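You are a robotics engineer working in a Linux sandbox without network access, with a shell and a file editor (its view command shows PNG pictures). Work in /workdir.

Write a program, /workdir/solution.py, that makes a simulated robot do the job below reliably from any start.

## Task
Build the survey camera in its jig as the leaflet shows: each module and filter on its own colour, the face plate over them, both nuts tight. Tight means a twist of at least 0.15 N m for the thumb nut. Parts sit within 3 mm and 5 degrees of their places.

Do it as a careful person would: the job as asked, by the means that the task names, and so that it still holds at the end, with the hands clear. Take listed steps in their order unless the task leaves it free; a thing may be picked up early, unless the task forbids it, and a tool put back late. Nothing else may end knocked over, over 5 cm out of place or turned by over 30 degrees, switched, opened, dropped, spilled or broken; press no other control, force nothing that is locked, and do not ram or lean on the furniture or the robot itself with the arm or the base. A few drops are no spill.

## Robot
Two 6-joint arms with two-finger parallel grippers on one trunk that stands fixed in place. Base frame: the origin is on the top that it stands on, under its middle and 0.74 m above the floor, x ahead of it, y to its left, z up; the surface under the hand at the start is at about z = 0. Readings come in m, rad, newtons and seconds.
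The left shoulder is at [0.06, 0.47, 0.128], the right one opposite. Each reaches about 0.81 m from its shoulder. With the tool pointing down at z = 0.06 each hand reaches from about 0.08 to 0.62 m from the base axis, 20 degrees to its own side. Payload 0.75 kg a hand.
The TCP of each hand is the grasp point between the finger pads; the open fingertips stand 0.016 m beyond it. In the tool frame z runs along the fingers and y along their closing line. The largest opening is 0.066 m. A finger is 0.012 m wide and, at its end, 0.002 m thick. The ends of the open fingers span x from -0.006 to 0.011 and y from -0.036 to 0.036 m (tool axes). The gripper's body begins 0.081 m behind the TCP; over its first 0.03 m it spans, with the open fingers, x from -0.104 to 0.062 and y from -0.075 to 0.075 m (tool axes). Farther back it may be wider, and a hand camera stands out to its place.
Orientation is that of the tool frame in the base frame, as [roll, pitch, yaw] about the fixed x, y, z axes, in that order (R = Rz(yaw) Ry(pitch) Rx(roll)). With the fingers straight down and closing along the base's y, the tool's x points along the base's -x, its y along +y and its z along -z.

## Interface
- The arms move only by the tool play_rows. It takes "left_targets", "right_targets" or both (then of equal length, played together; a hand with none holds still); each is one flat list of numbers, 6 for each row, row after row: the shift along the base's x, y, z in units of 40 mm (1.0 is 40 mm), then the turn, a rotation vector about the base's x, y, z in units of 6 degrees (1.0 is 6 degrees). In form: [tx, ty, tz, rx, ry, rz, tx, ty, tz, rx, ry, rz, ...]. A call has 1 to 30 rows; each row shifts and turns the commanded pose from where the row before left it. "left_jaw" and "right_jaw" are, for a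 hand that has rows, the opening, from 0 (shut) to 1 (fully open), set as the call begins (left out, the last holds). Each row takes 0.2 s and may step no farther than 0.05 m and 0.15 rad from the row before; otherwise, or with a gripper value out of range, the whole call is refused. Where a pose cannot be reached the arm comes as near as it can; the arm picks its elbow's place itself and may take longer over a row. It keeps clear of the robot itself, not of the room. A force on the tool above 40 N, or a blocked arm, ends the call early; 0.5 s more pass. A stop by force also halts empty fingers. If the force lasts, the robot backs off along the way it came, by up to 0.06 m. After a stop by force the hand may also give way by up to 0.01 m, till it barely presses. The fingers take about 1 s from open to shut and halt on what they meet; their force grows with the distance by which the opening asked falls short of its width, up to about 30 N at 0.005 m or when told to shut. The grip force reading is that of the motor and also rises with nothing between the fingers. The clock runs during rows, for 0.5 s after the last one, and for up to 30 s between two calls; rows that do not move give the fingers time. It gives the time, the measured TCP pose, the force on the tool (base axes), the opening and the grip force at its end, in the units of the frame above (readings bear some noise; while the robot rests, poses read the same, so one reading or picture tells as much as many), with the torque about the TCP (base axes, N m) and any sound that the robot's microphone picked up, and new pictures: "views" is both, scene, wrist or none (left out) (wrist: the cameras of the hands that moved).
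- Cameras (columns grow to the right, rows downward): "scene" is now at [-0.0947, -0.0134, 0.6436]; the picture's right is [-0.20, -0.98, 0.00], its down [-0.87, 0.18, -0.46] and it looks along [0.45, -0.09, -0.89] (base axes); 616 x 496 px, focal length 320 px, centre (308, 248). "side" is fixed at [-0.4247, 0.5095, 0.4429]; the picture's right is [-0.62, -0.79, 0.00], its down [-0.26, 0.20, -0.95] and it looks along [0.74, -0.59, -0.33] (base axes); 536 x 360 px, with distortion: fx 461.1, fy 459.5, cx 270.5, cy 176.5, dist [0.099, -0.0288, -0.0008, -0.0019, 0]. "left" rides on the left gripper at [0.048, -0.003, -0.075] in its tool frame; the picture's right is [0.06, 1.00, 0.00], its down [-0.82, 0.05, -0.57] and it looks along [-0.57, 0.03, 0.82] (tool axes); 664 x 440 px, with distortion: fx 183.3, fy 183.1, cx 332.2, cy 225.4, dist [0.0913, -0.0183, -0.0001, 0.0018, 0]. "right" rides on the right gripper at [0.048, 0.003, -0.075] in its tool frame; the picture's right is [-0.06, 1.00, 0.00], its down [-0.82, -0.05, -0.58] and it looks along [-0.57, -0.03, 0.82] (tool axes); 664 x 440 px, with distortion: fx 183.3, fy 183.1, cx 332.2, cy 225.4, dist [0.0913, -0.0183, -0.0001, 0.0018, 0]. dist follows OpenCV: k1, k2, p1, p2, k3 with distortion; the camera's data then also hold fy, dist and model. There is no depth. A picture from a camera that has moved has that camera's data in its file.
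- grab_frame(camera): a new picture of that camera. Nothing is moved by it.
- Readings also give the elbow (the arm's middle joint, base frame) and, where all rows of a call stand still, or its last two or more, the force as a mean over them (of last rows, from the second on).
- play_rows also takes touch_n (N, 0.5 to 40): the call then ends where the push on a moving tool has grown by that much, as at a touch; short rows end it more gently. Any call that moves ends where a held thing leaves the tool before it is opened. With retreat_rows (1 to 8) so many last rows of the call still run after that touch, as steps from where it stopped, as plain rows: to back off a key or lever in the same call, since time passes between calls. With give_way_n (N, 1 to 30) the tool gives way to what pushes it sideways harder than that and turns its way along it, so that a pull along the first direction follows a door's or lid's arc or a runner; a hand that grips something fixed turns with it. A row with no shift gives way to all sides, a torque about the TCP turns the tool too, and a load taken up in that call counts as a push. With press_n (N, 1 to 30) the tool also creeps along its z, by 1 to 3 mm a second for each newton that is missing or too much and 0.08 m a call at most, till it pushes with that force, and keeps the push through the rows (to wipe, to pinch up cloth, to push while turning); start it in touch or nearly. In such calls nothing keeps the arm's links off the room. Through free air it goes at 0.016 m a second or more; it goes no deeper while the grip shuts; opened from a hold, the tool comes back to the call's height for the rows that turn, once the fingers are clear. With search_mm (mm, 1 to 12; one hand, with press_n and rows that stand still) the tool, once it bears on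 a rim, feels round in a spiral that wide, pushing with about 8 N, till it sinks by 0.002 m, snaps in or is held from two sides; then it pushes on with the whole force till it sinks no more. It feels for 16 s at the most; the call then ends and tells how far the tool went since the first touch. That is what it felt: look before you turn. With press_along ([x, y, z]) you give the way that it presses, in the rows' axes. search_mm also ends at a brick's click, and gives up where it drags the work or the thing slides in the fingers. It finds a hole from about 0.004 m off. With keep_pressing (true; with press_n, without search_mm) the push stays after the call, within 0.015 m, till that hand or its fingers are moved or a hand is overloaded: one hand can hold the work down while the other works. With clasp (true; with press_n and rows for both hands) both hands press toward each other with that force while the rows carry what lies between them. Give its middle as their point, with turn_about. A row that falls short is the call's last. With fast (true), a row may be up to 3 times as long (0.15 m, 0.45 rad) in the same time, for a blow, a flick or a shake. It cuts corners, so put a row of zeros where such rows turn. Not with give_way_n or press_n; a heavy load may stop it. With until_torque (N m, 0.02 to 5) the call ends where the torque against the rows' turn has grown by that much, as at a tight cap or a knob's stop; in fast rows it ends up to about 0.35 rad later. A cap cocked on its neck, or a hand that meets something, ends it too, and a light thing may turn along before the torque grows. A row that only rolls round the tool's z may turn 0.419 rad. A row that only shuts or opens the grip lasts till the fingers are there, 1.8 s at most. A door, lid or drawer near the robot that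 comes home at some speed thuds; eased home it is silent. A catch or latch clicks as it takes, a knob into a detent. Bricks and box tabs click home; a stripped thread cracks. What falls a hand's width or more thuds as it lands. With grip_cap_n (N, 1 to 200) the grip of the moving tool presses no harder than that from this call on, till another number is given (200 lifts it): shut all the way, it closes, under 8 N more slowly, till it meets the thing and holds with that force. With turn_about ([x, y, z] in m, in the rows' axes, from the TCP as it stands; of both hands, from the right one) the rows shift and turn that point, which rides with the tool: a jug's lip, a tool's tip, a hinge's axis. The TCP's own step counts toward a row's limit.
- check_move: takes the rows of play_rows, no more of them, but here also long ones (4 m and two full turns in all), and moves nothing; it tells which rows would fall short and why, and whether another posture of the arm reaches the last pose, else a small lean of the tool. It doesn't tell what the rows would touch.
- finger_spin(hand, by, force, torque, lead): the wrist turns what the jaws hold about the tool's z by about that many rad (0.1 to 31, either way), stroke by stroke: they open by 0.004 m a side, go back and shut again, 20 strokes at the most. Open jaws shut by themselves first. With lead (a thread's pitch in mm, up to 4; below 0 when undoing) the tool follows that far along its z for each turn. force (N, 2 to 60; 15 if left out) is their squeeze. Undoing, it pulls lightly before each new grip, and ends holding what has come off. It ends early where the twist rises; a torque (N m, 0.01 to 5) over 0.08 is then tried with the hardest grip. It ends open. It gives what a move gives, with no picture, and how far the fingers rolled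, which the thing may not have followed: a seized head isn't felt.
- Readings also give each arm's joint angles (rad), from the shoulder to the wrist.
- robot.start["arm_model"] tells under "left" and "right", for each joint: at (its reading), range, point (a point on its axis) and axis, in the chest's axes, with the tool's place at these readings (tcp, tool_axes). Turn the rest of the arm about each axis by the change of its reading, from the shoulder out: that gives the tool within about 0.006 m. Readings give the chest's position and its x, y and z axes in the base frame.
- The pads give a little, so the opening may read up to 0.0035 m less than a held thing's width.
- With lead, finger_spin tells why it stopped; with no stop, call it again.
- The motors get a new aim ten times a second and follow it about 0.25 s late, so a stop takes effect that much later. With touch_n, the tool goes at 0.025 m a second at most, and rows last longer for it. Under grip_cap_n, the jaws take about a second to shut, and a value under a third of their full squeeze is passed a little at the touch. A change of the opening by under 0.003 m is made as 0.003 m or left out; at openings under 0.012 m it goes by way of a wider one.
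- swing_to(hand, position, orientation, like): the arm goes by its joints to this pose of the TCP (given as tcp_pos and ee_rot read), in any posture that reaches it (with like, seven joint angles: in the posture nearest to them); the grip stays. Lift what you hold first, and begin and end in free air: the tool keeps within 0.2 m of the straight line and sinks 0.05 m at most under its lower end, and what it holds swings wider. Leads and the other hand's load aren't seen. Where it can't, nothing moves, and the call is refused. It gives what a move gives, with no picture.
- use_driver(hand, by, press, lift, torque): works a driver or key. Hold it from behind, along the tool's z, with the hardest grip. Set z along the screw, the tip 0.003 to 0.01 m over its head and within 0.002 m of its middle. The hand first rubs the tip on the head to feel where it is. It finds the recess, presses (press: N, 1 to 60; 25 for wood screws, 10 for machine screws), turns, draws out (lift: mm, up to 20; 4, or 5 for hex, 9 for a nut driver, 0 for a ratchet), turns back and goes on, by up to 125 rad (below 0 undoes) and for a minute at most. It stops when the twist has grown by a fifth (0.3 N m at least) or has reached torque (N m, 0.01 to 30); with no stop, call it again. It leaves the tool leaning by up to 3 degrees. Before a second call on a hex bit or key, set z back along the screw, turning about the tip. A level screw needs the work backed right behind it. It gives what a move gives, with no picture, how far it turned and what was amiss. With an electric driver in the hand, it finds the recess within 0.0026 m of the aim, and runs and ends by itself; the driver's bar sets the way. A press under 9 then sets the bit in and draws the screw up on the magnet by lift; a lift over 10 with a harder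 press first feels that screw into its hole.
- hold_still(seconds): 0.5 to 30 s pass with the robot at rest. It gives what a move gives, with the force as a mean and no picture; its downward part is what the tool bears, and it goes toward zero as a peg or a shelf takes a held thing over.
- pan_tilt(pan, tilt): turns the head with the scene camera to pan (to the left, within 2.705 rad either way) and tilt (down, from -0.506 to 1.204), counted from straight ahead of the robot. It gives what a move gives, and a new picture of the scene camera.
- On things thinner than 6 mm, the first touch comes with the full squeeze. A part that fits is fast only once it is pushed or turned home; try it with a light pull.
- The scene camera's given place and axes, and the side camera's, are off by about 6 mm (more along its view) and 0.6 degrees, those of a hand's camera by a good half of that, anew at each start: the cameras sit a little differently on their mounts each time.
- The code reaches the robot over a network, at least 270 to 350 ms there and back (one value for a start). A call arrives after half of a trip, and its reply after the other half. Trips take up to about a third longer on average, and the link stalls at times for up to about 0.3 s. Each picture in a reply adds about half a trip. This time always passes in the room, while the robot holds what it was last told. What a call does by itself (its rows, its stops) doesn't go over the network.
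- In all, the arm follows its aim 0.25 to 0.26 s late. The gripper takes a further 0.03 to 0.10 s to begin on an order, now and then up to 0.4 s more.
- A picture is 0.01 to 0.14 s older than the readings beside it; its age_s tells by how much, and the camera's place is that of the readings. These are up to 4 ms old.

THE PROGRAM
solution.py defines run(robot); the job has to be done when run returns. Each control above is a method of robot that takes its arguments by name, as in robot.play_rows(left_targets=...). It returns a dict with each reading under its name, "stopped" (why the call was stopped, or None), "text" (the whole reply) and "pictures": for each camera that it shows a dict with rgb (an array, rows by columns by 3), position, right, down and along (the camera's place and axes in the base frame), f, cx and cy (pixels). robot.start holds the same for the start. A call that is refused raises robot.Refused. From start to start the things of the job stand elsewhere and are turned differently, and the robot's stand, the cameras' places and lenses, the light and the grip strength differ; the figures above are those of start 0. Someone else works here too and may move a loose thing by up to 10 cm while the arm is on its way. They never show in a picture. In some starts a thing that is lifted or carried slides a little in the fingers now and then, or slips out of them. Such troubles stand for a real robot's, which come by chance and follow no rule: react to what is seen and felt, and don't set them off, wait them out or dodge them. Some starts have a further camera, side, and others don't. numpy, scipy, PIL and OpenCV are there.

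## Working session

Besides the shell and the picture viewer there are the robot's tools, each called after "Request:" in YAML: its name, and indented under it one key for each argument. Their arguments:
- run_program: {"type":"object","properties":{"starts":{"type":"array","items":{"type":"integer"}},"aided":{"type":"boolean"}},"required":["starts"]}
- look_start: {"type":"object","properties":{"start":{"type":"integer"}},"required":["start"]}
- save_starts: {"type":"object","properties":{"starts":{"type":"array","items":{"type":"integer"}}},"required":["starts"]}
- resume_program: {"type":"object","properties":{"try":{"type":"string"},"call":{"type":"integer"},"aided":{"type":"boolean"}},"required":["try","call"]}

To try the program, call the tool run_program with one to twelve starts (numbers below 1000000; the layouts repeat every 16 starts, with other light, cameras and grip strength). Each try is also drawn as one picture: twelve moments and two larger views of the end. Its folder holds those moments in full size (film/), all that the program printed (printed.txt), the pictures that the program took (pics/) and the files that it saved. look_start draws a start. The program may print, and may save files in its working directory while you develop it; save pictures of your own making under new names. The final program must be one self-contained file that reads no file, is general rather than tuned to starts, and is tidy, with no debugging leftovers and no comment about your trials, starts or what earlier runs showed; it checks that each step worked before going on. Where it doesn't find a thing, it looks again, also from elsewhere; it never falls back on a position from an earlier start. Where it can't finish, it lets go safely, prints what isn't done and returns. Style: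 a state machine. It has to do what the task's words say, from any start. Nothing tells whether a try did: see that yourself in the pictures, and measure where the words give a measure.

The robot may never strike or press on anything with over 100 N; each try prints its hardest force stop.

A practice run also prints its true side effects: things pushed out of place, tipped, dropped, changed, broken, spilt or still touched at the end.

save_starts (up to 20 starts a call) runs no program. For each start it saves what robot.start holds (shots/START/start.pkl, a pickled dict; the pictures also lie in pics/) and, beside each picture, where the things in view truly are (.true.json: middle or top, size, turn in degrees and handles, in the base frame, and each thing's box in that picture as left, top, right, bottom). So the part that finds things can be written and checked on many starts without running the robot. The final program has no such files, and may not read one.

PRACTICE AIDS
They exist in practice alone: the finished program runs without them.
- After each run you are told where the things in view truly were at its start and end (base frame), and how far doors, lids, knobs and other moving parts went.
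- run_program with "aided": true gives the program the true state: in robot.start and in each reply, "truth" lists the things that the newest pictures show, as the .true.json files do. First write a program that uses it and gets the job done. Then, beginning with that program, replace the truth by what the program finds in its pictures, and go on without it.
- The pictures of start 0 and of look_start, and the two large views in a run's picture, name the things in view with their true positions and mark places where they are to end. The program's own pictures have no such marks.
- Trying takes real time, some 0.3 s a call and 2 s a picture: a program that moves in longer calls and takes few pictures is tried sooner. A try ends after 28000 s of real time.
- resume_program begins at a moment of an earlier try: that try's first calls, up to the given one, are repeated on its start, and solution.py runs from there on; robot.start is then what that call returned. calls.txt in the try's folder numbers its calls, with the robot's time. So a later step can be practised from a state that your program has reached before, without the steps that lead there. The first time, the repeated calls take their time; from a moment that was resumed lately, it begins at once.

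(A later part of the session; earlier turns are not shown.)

```bash
cd /workdir && ls && ls runs src dev && wc -l src/* dev/* && cat src/a_geometry.py src/b_shapes.py src/c_parts.py
```

```text
dev
pics
runs
shots
solution.py
src
start0
view
dev:
ba.pkl
ba.py
ba0.txt
ba1.txt
ba_prep.py
base.py
cams1.pkl
common.py
d1.py
e1.py
e2.py
e3.py
e4.py
e5.py
e6.py
e7.py
e7lib.py
e8.py
e9.py
fr.py
k1.py
k2.npz
k2.py
k3.py
k4.pkl
k4.py
k5.py
k6.py
k7.py
k8.py
kin.py
lib.py
logwrap.py
m1.py
m2.py
mont.py
plot.py
t.py
vis.py

runs:
002_start1
003_start1
004_start1
005_start0
005_start4
005_start7
006_start1
006_start4
007_start1
007_start4
008_start4
009_start4
010_start4
011_start4
012_start20
013_start20
014_start20
014_start5
015_start20
015_start5

src:
a_geometry.py
b_shapes.py
c_parts.py
d_vision.py
e_arm.py
       75 src/a_geometry.py
       86 src/b_shapes.py
       85 src/c_parts.py
      185 src/d_vision.py
      271 src/e_arm.py
   279754 dev/ba.pkl
       69 dev/ba.py
       10 dev/ba0.txt
       10 dev/ba1.txt
       26 dev/ba_prep.py
       36 dev/base.py
     6672 dev/cams1.pkl
       42 dev/common.py
       49 dev/d1.py
       34 dev/e1.py
       14 dev/e2.py
       25 dev/e3.py
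       10 dev/e4.py
       31 dev/e5.py
        5 dev/e6.py
      102 dev/e7.py
       46 dev/e7lib.py
       21 dev/e8.py
       10 dev/e9.py
       19 dev/fr.py
       11 dev/k1.py
       36 dev/k2.npz
       19 dev/k2.py
       16 dev/k3.py
   285237 dev/k4.pkl
       23 dev/k4.py
       29 dev/k5.py
       20 dev/k6.py
       18 dev/k7.py
       53 dev/k8.py
       28 dev/kin.py
       17 dev/lib.py
       10 dev/logwrap.py
       60 dev/m1.py
       18 dev/m2.py
       21 dev/mont.py
       11 dev/plot.py
       20 dev/t.py
       85 dev/vis.py
   573419 total
from collections import namedtuple

import cv2
import numpy as np
from scipy import ndimage
from scipy.spatial.transform import Rotation

# ----------------------------------------------------------------------------- geometry

MM = 0.001
DEG = np.pi / 180
X, Y, Z = np.eye(3)


def turn(vector):
    """Rotation matrix of a rotation vector."""
    return cv2.Rodrigues(np.asarray(vector, float))[0]


def turn_of(matrix):
    """Rotation vector of a rotation matrix."""
    return Rotation.from_matrix(matrix).as_rotvec()


def unit(vector):
    vector = np.asarray(vector, float)
    return vector / np.maximum(np.linalg.norm(vector, axis=-1, keepdims=True), 1e-12)


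def square_up(matrix):
    u, _, vt = np.linalg.svd(np.asarray(matrix, float))
    return u @ vt


def wrap(angle, period=2 * np.pi):
    return (angle + period / 2) % period - period / 2


class Pose:
    """A rigid transform: position p and rotation matrix R."""

    def __init__(self, p=(0, 0, 0), R=np.eye(3)):
        self.p, self.R = np.array(p, float), np.array(R, float)

    @staticmethod
    def flat(x, y, z=0.0, yaw=0.0):
        return Pose((x, y, z), turn(Z * yaw))

    def __matmul__(self, other):
        if isinstance(other, Pose):
            return Pose(self.p + self.R @ other.p, self.R @ other.R)
        return np.asarray(other, float) @ self.R.T + self.p

    @property
    def inv(self):
        return Pose(-self.R.T @ self.p, self.R.T)

    @property
    def yaw(self):
        return np.arctan2(self.R[1, 0], self.R[0, 0])

    @property
    def lean(self):
        return np.arccos(np.clip(self.R[2, 2], -1, 1))

    def moved(self, shift):
        return Pose(self.p + shift, self.R)

    def nudged(self, twist):
        """Shifted and turned about its own origin, by a twist in the outer axes."""
        return Pose(self.p + twist[:3], turn(twist[3:]) @ self.R)

    def twist_to(self, other):
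        return np.r_[other.p - self.p, turn_of(other.R @ self.R.T)]


# ----------------------------------------------------------------------------- shapes of the parts

# An upright cylinder or box. A solid painted "hole" is cut out of the first solid of its shape.
Solid = namedtuple("Solid", "round x y hx hy z0 z1 paint")
FILM = 0.02 * MM


def disc(paint, diameter, z0, z1, x=0.0, y=0.0):
    return Solid(True, x, y, diameter / 2, diameter / 2, z0, z1, paint)


def block(paint, sx, sy, z0, z1, x=0.0, y=0.0):
    return Solid(False, x, y, sx / 2, sy / 2, z0, z1, paint)


def span_inside(solid, eye, rays):
    """Where rays from eye enter and leave a solid (enter > leave for a miss)."""
    rays = np.where(np.abs(rays) < 1e-12, 1e-12, rays)
    origin = eye - (solid.x, solid.y, 0)
    a = (np.array([-solid.hx, -solid.hy, solid.z0]) - origin) / rays
    b = (np.array([solid.hx, solid.hy, solid.z1]) - origin) / rays
    enter, leave = np.minimum(a, b).max(-1), np.maximum(a, b).min(-1)
    if solid.round:
        square = rays[..., 0] ** 2 + rays[..., 1] ** 2
        middle = -(rays[..., :2] @ origin[:2]) / square
        half = middle ** 2 - (origin[:2] @ origin[:2] - solid.hx ** 2) / square
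        root = np.sqrt(np.maximum(half, 0))
        enter = np.maximum(enter, middle - root)
        leave = np.where(half > 0, np.minimum(leave, middle + root), -np.inf)
    return enter, leave


def cast(scene, eye, rays):
    """Distance and paint of the first thing on each ray; scene is a list of (shape, pose)."""
    depth = np.full(rays.shape[:-1], np.inf)
    paint = np.full(rays.shape[:-1], "", dtype="U8")
    for shape, pose in scene:
        own_eye, own_rays = pose.inv @ eye, rays @ pose.R
        holes = [span_inside(s, own_eye, own_rays) for s in shape if s.paint == "hole"]
        for solid in shape:
            if solid.paint == "hole":
                continue
            enter, leave = span_inside(solid, own_eye, own_rays)
            for hole_in, hole_out in holes:
                enter = np.where((hole_in <= enter) & (enter < hole_out), hole_out, enter)
            hit = (enter < leave) & (enter > 0) & (enter < depth)
            depth[hit], paint[hit] = enter[hit], solid.paint
    return depth, paint


def wire(shape, eye, step):
    """Points and tangents along all lines of a shape that may show as edges from eye."""
    points, tangents = [], []

    def line(a, b):
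        a, b = np.array(a), np.array(b)
        length = np.linalg.norm(b - a)
        margin = min(1.5 * MM, length / 4) / length
        share = np.linspace(margin, 1 - margin, max(2, int(length / step)))[:, None]
        points.append(a + (b - a) * share)
        tangents.append(np.tile((b - a) / length, (len(share), 1)))

    for s in shape:
        tall = s.z1 - s.z0 > 0.5 * MM
        levels = (s.z0, s.z1) if tall else (s.z1,)
        if s.round:
            angle = np.linspace(0, 2 * np.pi, max(8, int(2 * np.pi * s.hx / step)), endpoint=False)
            ring = np.c_[np.cos(angle), np.sin(angle), 0 * angle]
            for z in levels:
                points.append(ring * s.hx + (s.x, s.y, z))
                tangents.append(np.cross(Z, ring))
            off = eye[:2] - (s.x, s.y)
            spread = np.arccos(min(1.0, s.hx / max(np.linalg.norm(off), 1e-9)))
            sides = np.arctan2(off[1], off[0]) + np.array([-spread, spread])
            posts = np.c_[s.x + s.hx * np.cos(sides), s.y + s.hx * np.sin(sides)]
        else:
            posts = np.array([(s.x + i * s.hx, s.y + j * s.hy) for i, j in ((1, 1), (-1, 1), (-1, -1), (1, -1))])
            for z in levels:
                for a, b in zip(posts, np.roll(posts, 1, 0)):
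                    line((*a, z), (*b, z))
        if s.z1 - s.z0 > 4 * MM:
            for post in posts:
                line((*post, s.z0), (*post, s.z1))
    return np.vstack(points), np.vstack(tangents)



COLOURS = ("red", "green", "blue", "purple")
CORNERS = ((1, 1), (1, -1), (-1, 1), (-1, -1))
PITCH = 25 * MM            # pockets lie this far from the housing's middle, along both axes
STUD = 68 * MM             # and the studs this far along its y
RIM = 28.5 * MM            # heights above the table
FLOOR = 16 * MM
POST_TOP = 44.5 * MM
STUD_TOP = 55 * MM
BODY = 26 * MM             # height of a module without its lens barrel
BARREL_TOP = 36.8 * MM
SHEET = 2.8 * MM           # thickness of the face plate
JIG = [block("white", 136 * MM, 178 * MM, 0, 8 * MM), block("white", 118 * MM, 118 * MM, 8 * MM, 18 * MM)]
MAST = [disc("skip", 0.1, 0, 0.02), disc("skip", 0.07, 0, 0.7)]


def housing_shape(frames):
    shape = [block("white", 100 * MM, 100 * MM, 8 * MM, RIM)]
    for (i, j), colour in zip(CORNERS, frames):
        shape.append(block(colour, 39.85 * MM, 39.85 * MM, RIM, RIM + FILM, i * PITCH, j * PITCH))
        shape.append(block("hole", 31.3 * MM, 31.3 * MM, FLOOR, RIM + 2 * FILM, i * PITCH, j * PITCH))
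    for side in (-1, 1):
        shape.append(disc("white", 14 * MM, 8 * MM, POST_TOP, 0, side * STUD))
        shape.append(disc("skip", 5 * MM, POST_TOP, STUD_TOP, 0, side * STUD))
    return shape


def module_shape(colour):
    screws = [disc("white", 3 * MM, BODY, BODY + FILM, i * 11.95 * MM, j * 11.95 * MM) for i, j in CORNERS]
    return [block(colour, 29.2 * MM, 29.2 * MM, 0, BODY), disc("black", 15.6 * MM, BODY, BARREL_TOP), *screws]


def filter_shape(colour):
    return [disc(colour, 28.7 * MM, 0, 2 * MM), disc(colour, 21.85 * MM, 2 * MM, 15.7 * MM),
            disc(colour, 17.9 * MM, 15.7 * MM, 18.3 * MM)]


def plate_shape():
    shape = [block("black", 156 * MM, 92.3 * MM, 0, SHEET), block("black", 14 * MM, 14 * MM, SHEET, 25 * MM),
             disc("red", 10.8 * MM, 25 * MM, 25 * MM + FILM)]
    shape += [disc("hole", 23.65 * MM, -FILM, SHEET + FILM, i * PITCH, j * PITCH) for i, j in CORNERS]
    return shape + [disc("hole", 5.6 * MM, -FILM, SHEET + FILM, i * STUD, 0) for i in (-1, 1)]


def nut_shape():
    return [disc("gold", 23.1 * MM, 9.3 * MM, 21.2 * MM), disc("gold", 14 * MM, 0, 9.3 * MM),
            disc("black", 5.1 * MM, 21.2 * MM, 21.2 * MM + FILM)]


def finger_shape(opening):
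    """The two fingers in the tool frame, a little generous; edges that they hide are left out."""
    shape = []
    for back in np.arange(0, 64, 8) * MM:
        far = back + 8 * MM
        x0, x1 = -2.5 * MM - 0.36 * far, 9.7 * MM + 0.2 * far
        y0, y1 = opening / 2 - 0.5 * MM + 0.09 * back, opening / 2 + 3 * MM + 0.5 * far
        for side in (-1, 1):
            shape.append(block("skip", x1 - x0, y1 - y0, 16 * MM - far, 16.5 * MM - back, (x0 + x1) / 2, side * (y0 + y1) / 2))
    return shape


def hand_points(opening):
    """Points on the outside of the fingers, and on that of the gripper's body, in the tool frame."""
    fingers = [(x, side * y, 16 * MM - back)
               for back in np.array([0, 4, 8, 13, 19, 26, 35, 45, 60, 78]) * MM for side in (-1, 1)
               for x in np.linspace(-1.5 * MM - 0.35 * back, 8.7 * MM + 0.2 * back, 3)
               for y in (opening / 2 + 0.1 * back, opening / 2 + 2.5 * MM + 0.5 * min(back, 0.06))]
    body = [(x, y, z) for z in (-0.081, -0.111, -0.15) for x in np.linspace(-0.104, 0.062, 7) for y in np.linspace(-0.075, 0.075, 7)]
    camera = [(x, y, -0.062) for x in (0.034, 0.064) for y in (-0.016, 0.016)]
    return np.array(fingers), np.array(body + camera)


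def clearance(points, scene):
    """How far points stay from a list of (shape, pose); below zero where they are inside."""
    least = 1.0
    for shape, pose in scene:
        own = pose.inv @ points
        for s in shape:
            if s.paint != "hole" and s.z1 - s.z0 > 2 * FILM:
                across = np.abs(own[:, :2] - (s.x, s.y))
                gaps = [np.hypot(*across.T) - s.hx] if s.round else list((across - (s.hx, s.hy)).T)
                gaps = np.array(gaps + [np.maximum(s.z0 - own[:, 2], own[:, 2] - s.z1)])
                least = min(least, (np.linalg.norm(np.maximum(gaps, 0), axis=0) + np.minimum(gaps.max(0), 0)).min())
    return least
```

```bash
cd /workdir && cat src/d_vision.py src/e_arm.py
```

```text
# ----------------------------------------------------------------------------- pictures and edge fitting

def log_colour(rgb):
    return np.log(np.asarray(rgb, np.float32) + 12)


def chroma(rgb):
    """Colour apart from brightness, as a complex number."""
    r, g, b = np.moveaxis(log_colour(rgb), -1, 0)
    return (2 * r - g - b) / 6 ** 0.5 + 1j * (g - b) / 2 ** 0.5


HUES = {"red": 0, "gold": 48, "green": 132, "blue": 212, "purple": 277}


def likeness(rgb, paint):
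    """How strongly colours speak for a paint; about 0 for neutral ones."""
    if paint in HUES:
        own = chroma(rgb) * np.exp(-1j * HUES[paint] * DEG)
        return np.clip(own.real - 0.8 * np.abs(own.imag), -0.1, 1.1)
    if paint == "black":
        return np.clip(0.6 * (np.log(200) - log_colour(rgb).max(-1)) - 0.6 * np.abs(chroma(rgb)), -0.3, 1.2)
    return np.zeros(np.shape(rgb)[:-1])


class View:
    """A picture, its lens, and the pose of its camera (x right, y down, z along)."""

    def __init__(self, picture, pose=None):
        self.rgb = np.asarray(picture["rgb"], np.float32)
        self.focal = np.array([picture["f"], picture.get("fy") or picture["f"]], float)
        self.centre = np.array([picture["cx"], picture["cy"]], float) - 0.5
        self.dist = np.zeros(5) if picture.get("dist") is None else np.array(picture["dist"], float)
        axes = np.array([picture["right"], picture["down"], picture["along"]], float).T
        self.pose = pose or Pose(picture["position"], square_up(axes))

    def _bend(self, x, y):
        k1, k2, p1, p2, k3 = self.dist
        r2 = np.minimum(x * x + y * y, 4.5)
        gain = 1 + r2 * (k1 + r2 * (k2 + r2 * k3))
        bent = (x * gain + 2 * p1 * x * y + p2 * (r2 + 2 * x * x), y * gain + p1 * (r2 + 2 * y * y) + 2 * p2 * x * y)
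        return np.stack(bent, -1) * self.focal + self.centre

    def pixel(self, points):
        own = self.pose.inv @ points
        depth = np.maximum(own[..., 2], 1e-4)
        return self._bend(own[..., 0] / depth, own[..., 1] / depth)

    def ray(self, pixels):
        flat = (pixels - self.centre) / self.focal
        for _ in range(10 if self.dist.any() else 0):
            flat = flat + 0.9 * (pixels - self._bend(flat[..., 0], flat[..., 1])) / self.focal
        return unit(np.concatenate([flat, np.ones_like(flat[..., :1])], -1)) @ self.pose.R.T

    def on_level(self, pixels, z):
        rays = self.ray(np.asarray(pixels, float))
        return self.pose.p + rays * ((z - self.pose.p[2]) / np.minimum(rays[..., 2:], -1e-3))

    def shows(self, pixels, margin=0):
        height, width = self.rgb.shape[:2]
        return np.all((pixels >= margin) & (pixels <= np.array([width, height]) - 1 - margin), -1)

    def colour(self, pixels):
        return sample(self.rgb, pixels)


def sample(image, pixels):
    """Bilinear values of an image at (column, row) places."""
    height, width = image.shape[:2]
    u = np.clip(pixels[..., 0], 0, width - 1.001)
    v = np.clip(pixels[..., 1], 0, height - 1.001)
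    i, j = u.astype(int), v.astype(int)
    a, b = u - i, v - j
    if image.ndim == 3:
        a, b = a[..., None], b[..., None]
    return (image[j, i] * (1 - a) + image[j, i + 1] * a) * (1 - b) + (image[j + 1, i] * (1 - a) + image[j + 1, i + 1] * a) * b


Edges = namedtuple("Edges", "points normals behind ahead")
Fit = namedtuple("Fit", "pose share count information")


def visible_edges(view, shape, pose, others=(), step=1.5 * MM, room=1.5):
    """The places where a shape shows a clean change of paint, with the paints on both sides."""
    eye = view.pose.p
    points, tangents = wire(shape, pose.inv @ eye, step)
    pixels = view.pixel(pose @ points)
    along = unit(view.pixel(pose @ (points + tangents * 1e-5)) - pixels)
    normals = np.c_[along[:, 1], -along[:, 0]]
    probes = pixels[:, None] + normals[:, None] * np.array([-room, -0.1, 0.1, room])[:, None]
    depth, paint = cast([(shape, pose), *others], eye, view.ray(probes))
    own_depth = np.linalg.norm(pose @ points - eye, axis=1)
    good = (paint[:, 0] == paint[:, 1]) & (paint[:, 1] != paint[:, 2]) & (paint[:, 2] == paint[:, 3])
    good &= (np.abs(depth[:, 1:3].min(1) - own_depth) < 1.5 * MM) & view.shows(pixels, 4)
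    good &= (paint != "skip").all(1) & ~np.isin(paint, ("white", "")).all(1)
    return Edges(points[good], normals[good], paint[good, 1], paint[good, 2])


def contrast(edges, colours):
    """For colours sampled across each edge: high on its near side, low on its far side."""
    value = np.zeros(colours.shape[:-1])
    for paint in set(edges.behind) | set(edges.ahead):
        for side, sign in ((edges.behind, 1), (edges.ahead, -1)):
            rows = side == paint
            value[rows] += sign * likeness(colours[rows], paint)
    return value


def find_edges(view, edges, pose, reach):
    """The nearest fitting edge across each expected one: its pixel, and whether there is one."""
    fine, gap = 0.25, 6
    offsets = np.arange(-reach - 2.5, reach + 2.51, fine)
    start = view.pixel(pose @ edges.points)
    colours = view.colour(start[:, None] + edges.normals[:, None] * offsets[:, None])
    value = contrast(edges, colours)
    drop = np.zeros_like(value)
    drop[:, gap:-gap] = value[:, :-2 * gap] - value[:, 2 * gap:]
    slope = np.linalg.norm(ndimage.gaussian_filter1d(colours, 2.5, axis=1, order=1, mode="nearest"), axis=2)
    peak = (slope >= np.roll(slope, 1, 1)) & (slope > np.roll(slope, -1, 1)) & (np.abs(offsets) <= reach)
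    merit = np.where(peak & (drop > 0.07), np.minimum(drop, 0.5) * np.sqrt(slope), 0)
    merit *= np.exp(-0.5 * (offsets / reach) ** 2)
    best, rows = np.clip(merit.argmax(1), 1, len(offsets) - 2), np.arange(len(start))
    a, b, c = slope[rows, best - 1], slope[rows, best], slope[rows, best + 1]
    offset = offsets[best] + fine * np.clip(0.5 * (a - c) / np.minimum(a - 2 * b + c, -1e-9), -1, 1)
    return start + edges.normals * offset[:, None], merit[rows, best] > 0


def slide_search(view, shape, pose, radius, others=(), yaws=(0.0,), stride=2 * MM, axes=(X, Y)):
    """The shift along two axes, and the turn about the upright, that best lay a shape on the picture."""
    grid = np.arange(-radius, radius + 1e-9, stride)
    shifts = grid[:, None, None] * axes[0] + grid[None, :, None] * axes[1]
    shifts = shifts[np.linalg.norm(shifts, axis=2) <= radius + 1e-9]
    soft = cv2.GaussianBlur(view.rgb, (0, 0), 1.0)
    maps, best = {}, (-np.inf, pose)
    for yaw in yaws:
        turned = Pose(pose.p, turn(Z * yaw) @ pose.R)
        edges = shape if isinstance(shape, Edges) else visible_edges(view, shape, turned, others, 2 * MM)
        if len(edges.points) < 6:
            continue
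        edges = Edges(*(field[::max(1, len(edges.points) // 90)] for field in edges))
        pixels = view.pixel((turned @ edges.points)[:, None] + shifts)
        drop = np.zeros(pixels.shape[:2])
        for paint in set(edges.behind) | set(edges.ahead):
            if paint not in maps:
                maps[paint] = likeness(soft, paint)
            for side, sign in ((edges.behind, 1), (edges.ahead, -1)):
                rows = side == paint
                across = 2.0 * edges.normals[rows, None]
                drop[rows] += sign * (sample(maps[paint], pixels[rows] - across) - sample(maps[paint], pixels[rows] + across))
        score = np.tanh(drop / 0.3).mean(0)
        if score.max() > best[0]:
            best = (score.max(), turned.moved(shifts[score.argmax()]))
    return best[1], best[0]


def fit(view, shape, pose, spread, others=(), prior=None, reaches=(4, 2.5, 1.5, 1.5), step=1.5 * MM):
    """Moves a shape (or given edges) onto a picture. spread says how far it may lie from prior."""
    prior = prior or pose
    spread = np.asarray(spread, float)
    firmness = np.diag(spread ** -2.0) if spread.ndim == 1 else np.linalg.inv(spread)
    share, count, information = 0.0, 0, np.zeros((6, 6))
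    for reach in reaches:
        edges = shape if isinstance(shape, Edges) else visible_edges(view, shape, pose, others, step)
        if len(edges.points) < 6:
            return Fit(pose, 0.0, 0, np.zeros((6, 6)))
        seen, found = find_edges(view, edges, pose, reach)
        noise = 0.15 * max(1.0, found.sum() / 25) ** 0.5

        def miss(candidate):
            return np.sum((view.pixel(candidate @ edges.points) - seen) * edges.normals, 1)

        error = miss(pose)
        slopes = np.stack([(miss(pose.nudged(d * 1e-5)) - error) / 1e-5 for d in np.eye(6)], 1)
        change = np.zeros(6)
        for scale in np.linspace(reach / 2, max(reach / 5, 0.3), 5):
            weight = found / (1 + ((error + slopes @ change) / scale) ** 2) ** 1.5 / noise ** 2
            information = slopes.T @ (slopes * weight[:, None])
            pull = firmness @ pose.twist_to(prior) - slopes.T @ (weight * error)
            change = np.linalg.solve(information + firmness, pull)
        pose = pose.nudged(change)
        count = int(np.sum(found & (np.abs(miss(pose)) < 0.7)))
        share = count / len(found)
    return Fit(pose, share, count, information)


# ----------------------------------------------------------------------------- the arms

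JOINTS = [0, 1, 3, 4, 5, 6]          # the readings list a seventh, fixed joint
DOWN = np.diag([-1.0, 1.0, -1.0])
OPENING = 66 * MM
TIP = np.array([3.6, 0, 16]) * MM    # middle of the fingertips' end in the tool frame
PLAY = np.array([2, 18, 4, 1.5, 2.2, 2]) * 1e-3      # half of each joint's friction band, rad
ENCODER = 0.5e-3                     # noise of a joint reading, rad
# Expected size of an arm's errors: joint zeros, sag per metre of lever, its stand, its camera's mount.
ERROR_SIZES = np.r_[[0.04] * 6, [0.025] * 6, [0.012, 0.012, 0.004, 0.005, 0.005, 0.01], [0.004] * 3, [0.007] * 3]


def twist_map(lever):
    """Carries a twist about one point over to a point that lies lever away from it."""
    matrix = np.eye(6)
    matrix[:3, 3:] = np.cross(np.eye(3), lever).T
    return matrix


def finger_edges(view, opening):
    """The outline of the two fingertips, in the tool frame, as the hand's camera sees it."""
    points, normals = [], []
    for side in (-1, 1):
        front = np.array([8.65 * MM, side * opening / 2, TIP[2]])
        back = np.array([-1.45 * MM, side * opening / 2, TIP[2]])
        outer, inner = np.array([0.19, side * 0.485, -1]), np.array([-0.354, side * 0.099, -1])
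        lines = ((0.8 * front + 0.2 * back, 0.2 * front + 0.8 * back, -side),
                 (front + side * MM * Y + outer * 3 * MM, front + side * MM * Y + outer * 22 * MM, side),
                 (back + inner * 2 * MM, back + inner * 25 * MM, -side))
        for a, b, sign in lines:
            along = unit(view.pixel(b) - view.pixel(a))
            points.append(np.linspace(a, b, 14))
            normals.append(np.tile(sign * np.array([along[1], -along[0]]), (14, 1)))
    count = 14 * len(points)
    return Edges(np.vstack(points), np.vstack(normals), np.full(count, "black"), np.full(count, ""))


class Chain:
    """The joints of one arm, and its errors as far as they are known."""

    def __init__(self, start, side):
        model = start["arm_model"][side]
        chest = Pose(start["chest position"], square_up(np.array(start["chest axes"]).T))
        self.rest = np.array(model["at"])[JOINTS]
        self.limits = np.array(model["range"])[JOINTS]
        self.points = chest @ np.array(model["point"])[JOINTS]
        self.axes = unit(np.array(model["axis"])[JOINTS] @ chest.R.T)
        self.tool = chest @ Pose(model["tcp"], square_up(np.array(model["tool_axes"]).T))
        self.shoulder = self.points[1]
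        self.errors = np.zeros(len(ERROR_SIZES))

    def nominal(self, q):
        """Tool pose and Jacobian as the robot itself reckons them."""
        link, points, axes = Pose(), [], []
        for point, axis, angle in zip(self.points, self.axes, q - self.rest):
            points.append(link @ point)
            axes.append(link.R @ axis)
            R = turn(axis * angle)
            link = link @ Pose(point - R @ point, R)
        tool = link @ self.tool
        return tool, np.vstack([np.cross(axes, tool.p - np.array(points)).T, np.array(axes).T])

    def actual(self, q):
        """Tool pose and Jacobian with the errors taken in."""
        lever = -self.nominal(q)[1][2]
        tool, jacobian = self.nominal(q + self.errors[:6] + self.errors[6:12] * lever)
        stand = Pose(self.shoulder).nudged(self.errors[12:18]) @ Pose(-self.shoulder)
        return stand @ tool, jacobian

    @staticmethod
    def solve(forward, target, q):
        """Joint angles that bring forward to target, or None."""
        q = np.array(q, float)
        for _ in range(30):
            tool, jacobian = forward(q)
            miss = tool.twist_to(target)
            if np.abs(miss).max() < 2e-5:
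                return q
            change = np.linalg.solve(jacobian.T @ jacobian + 1e-6 * np.eye(6), jacobian.T @ miss)
            q += change * min(1.0, 0.5 / np.abs(change).max())
        return None

    def reach(self, target):
        """Joint angles, elbow up and well inside their ranges, for a true tool pose; or None."""
        wrist = target.p - 0.2 * target.R[:, 2] - self.shoulder
        share = np.linalg.norm(wrist) / 0.606
        if not 0.27 < share < 0.99:
            return None
        heading = np.arctan2(wrist[1], wrist[0])
        bend = 2 * np.arccos(share)
        rise = np.arctan2(wrist[2], np.hypot(*wrist[:2]))
        q = np.array([heading * np.sign(self.axes[0, 2]), 1.37 - rise - bend / 2, bend + 0.2, 0, 1.3, 0])
        guess, jacobian = self.actual(q)
        q[5] = wrap(guess.yaw - target.yaw) * -np.sign(jacobian[5, 5])
        q = self.solve(self.actual, target, q)
        if q is None:
            return None
        q[5] = wrap(q[5])
        inside = np.all(q > self.limits[:, 0] + 0.12) and np.all(q < self.limits[:, 1] - 0.12)
        return q if inside and q[2] > 0.48 and q[4] > 0.3 and abs(q[3]) < 1.3 else None


class Friction:
    """How far each joint trails its command: a steady sag, plus or minus the play of its friction."""

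    def __init__(self):
        self.state = np.c_[np.zeros(6), PLAY]
        self.spread = np.array([np.diag([8e-3, 0.3 * play]) ** 2 for play in PLAY])

    def lag(self, way):
        return self.state[:, 0] + way * self.state[:, 1]

    def learn(self, way, went, lag):
        self.spread[:, 0, 0] += min(6e-3, 0.3e-3 + 0.02 * np.linalg.norm(went[:5])) ** 2
        self.spread[:, 1, 1] += (0.03 * PLAY) ** 2
        surprise = lag - self.lag(way)
        for j in np.flatnonzero((way * went > 1.5e-3) | (way * surprise > 0)):
            slope = np.array([1, way[j]])
            noise = min(5e-3, 1e-3 + 0.015 * abs(went[j]))
            gain = self.spread[j] @ slope / (slope @ self.spread[j] @ slope + noise ** 2)
            self.state[j] += gain * surprise[j]
            self.spread[j] -= np.outer(gain, slope @ self.spread[j])
        self.state[:, 1] = np.clip(self.state[:, 1], 0.2 * PLAY, 2.5 * PLAY)


class Arm:
    """One arm: its readings, its camera, and moves that allow for the friction of its joints."""

    def __init__(self, robot, side):
        self.robot, self.side = robot, side
        self.chain = Chain(robot.start, side)
        self.read(robot.start)
        self.aim = self.q.copy()                 # the joints' command
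        self.friction = Friction()
        given = View(robot.start["pictures"].get(side) or robot.grab_frame(camera=side)["pictures"][side])
        self.given_mount = self.chain.nominal(self.q)[0].inv @ given.pose
        self.sightings = []                      # (joints, camera pose, information) from the housing
        self.finger_fit = None
        self.view = None

    # readings and calibration

    def read(self, reply):
        self.reply = reply
        q = np.array(reply[self.side + "_joint angles"])[JOINTS]
        told = Pose(reply[self.side + "_tcp_pos"], Rotation.from_euler("xyz", reply[self.side + "_ee_rot"]).as_matrix())
        tool, jacobian = self.chain.nominal(q)
        weight = np.array([3.0] * 3 + [1.0] * 3)
        scaled = jacobian * weight[:, None]
        self.q = q + np.linalg.solve(scaled.T @ scaled + 0.3 * np.eye(6), scaled.T @ (weight * tool.twist_to(told)))
        self.width = reply[self.side + "_grip_width"]
        if self.side in (reply.get("pictures") or {}):
            self.view = View(reply["pictures"][self.side])

    @property
    def tool(self):
        return self.chain.actual(self.q)[0]

    @property
    def mount(self):
        return self.given_mount.nudged(self.chain.errors[18:])

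    def look(self):
        self.play([self.aim], views="wrist")
        self.view.pose = self.tool @ self.mount
        return self.view

    def sight_fingers(self, pictures):
        """Finds where the camera sits on the hand from pictures of the open fingers."""
        view = View(self.reply["pictures"][self.side], self.mount)
        view.rgb = np.median(pictures, 0).astype(np.float32)
        edges = finger_edges(view, self.width)
        start = slide_search(view, edges, Pose(), 10 * MM, stride=MM)[0]
        found = fit(view, edges, start, [0.005] * 3 + [0.01] * 3, prior=Pose(), reaches=(6, 4, 3, 2, 1.5))
        if found.share > 0.6:
            carry = np.linalg.inv(twist_map(view.pose.p - found.pose.p))
            self.finger_fit = (found.pose.inv @ view.pose, carry.T @ found.information @ carry)
        return found.share > 0.6

    def sight_housing(self, view, found, housing):
        """Takes a fit of the housing as a measurement of the camera's pose."""
        camera = housing @ found.pose.inv @ view.pose
        carry = np.linalg.inv(twist_map(view.pose.p - found.pose.p))
        self.sightings.append((self.q.copy(), camera, carry.T @ found.information @ carry))
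        self.calibrate()

    def calibrate(self):
        chain = self.chain
        for _ in range(3):
            normal = np.diag(ERROR_SIZES ** -2.0)
            pull = -normal @ chain.errors
            for q, seen, information in self.sightings:
                tool, jacobian = chain.actual(q)
                camera = tool @ self.mount
                joints = twist_map(camera.p - tool.p) @ jacobian
                slopes = np.hstack([joints, joints * -jacobian[2], twist_map(camera.p - chain.shoulder),
                                    np.kron(np.eye(2), tool.R)])
                scatter = joints @ joints.T * (1.5 * ENCODER) ** 2 + np.diag([0.1 * MM] * 3 + [1e-3] * 3) ** 2
                weight = information @ np.linalg.inv(np.eye(6) + scatter @ information)
                normal += slopes.T @ weight @ slopes
                pull += slopes.T @ weight @ camera.twist_to(seen)
            if self.finger_fit:
                seen, information = self.finger_fit
                normal[18:, 18:] += information
                pull[18:] += information @ self.mount.twist_to(seen)
            chain.errors = chain.errors + np.linalg.solve(normal, pull)

    # moves

    def play(self, aims, jaw=None, **options):
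        """Runs the joints' command through a list of aims, one row each."""
        poses = [self.chain.nominal(q)[0] for q in [self.aim, *aims]]
        scale = np.array([0.04] * 3 + [6 * DEG] * 3)
        rows = [a.twist_to(b) / scale for a, b in zip(poses, poses[1:])]
        if jaw is not None:
            options[self.side + "_jaw"] = float(np.clip(jaw / OPENING, 0, 1))
        for first in range(0, len(rows), 30):
            options[self.side + "_targets"] = np.ravel(rows[first:first + 30]).tolist()
            self.read(self.robot.play_rows(**options))
            if self.reply["stopped"]:
                self.aim = self.q + self.friction.lag(0)
                return False
        self.aim = np.array(aims[-1])
        return True

    def anchor(self):
        """Makes the robot's command and the aim kept here agree again."""
        pose = self.chain.nominal(self.aim)[0]
        self.read(self.robot.swing_to(hand=self.side, position=pose.p.tolist(), like=np.insert(self.q, 2, 0).tolist(),
                                      orientation=Rotation.from_matrix(pose.R).as_euler("xyz").tolist()))

    def follow(self, path, jaw=None, pace=1.0, **options):
        """Leads the joints along a path of wanted readings, each pulled through its friction band."""
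        before, aims, last = self.q.copy(), [], self.aim
        way = np.zeros(6)
        for a, b in zip([before, *path], path):
            way = np.where(np.abs(b - a) > 0.4e-3, np.sign(b - a), way)
            goal = b + self.friction.lag(way)
            step = self.chain.nominal(last)[0].twist_to(self.chain.nominal(goal)[0])
            count = int(np.ceil(max(np.linalg.norm(step[:3]) / 0.035, np.linalg.norm(step[3:]) / 0.13, 1e-6) / pace))
            aims += [last + (goal - last) * (k + 1) / count for k in range(count)]
            last = goal
        if not self.play(aims + [last] * 3 + [path[-1] + self.friction.lag(0)], jaw, **options):
            return False
        self.friction.learn(way, self.q - before, last - self.q)
        return True

    def line(self, target, jaw=None, pace=1.0, **options):
        """A straight move of the tool to a true pose."""
        start, path, q = self.tool, [], self.q
        twist = start.twist_to(target)
        count = int(np.ceil(max(np.linalg.norm(twist[:3]) / 0.02, np.linalg.norm(twist[3:]) / 0.12, 1e-6) / pace))
        for k in range(count):
            q = Chain.solve(self.chain.actual, start.nudged(twist * (k + 1) / count), q)
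            if q is None:
                return False
            path.append(q)
        return self.follow(path, jaw, **options)

    def settle(self, target, tolerance=0.5 * MM, point=TIP, tries=6):
        """Corrects the tool until a point that rides with it is at its place."""
        for _ in range(tries):
            tool = self.tool
            miss = target @ point - tool @ point
            if max(np.hypot(*miss[:2]), abs(miss[2]) / 2, np.linalg.norm(tool.twist_to(target)[3:]) * 0.04) < tolerance:
                return True
            if not self.line(target):
                return False
        return False
```

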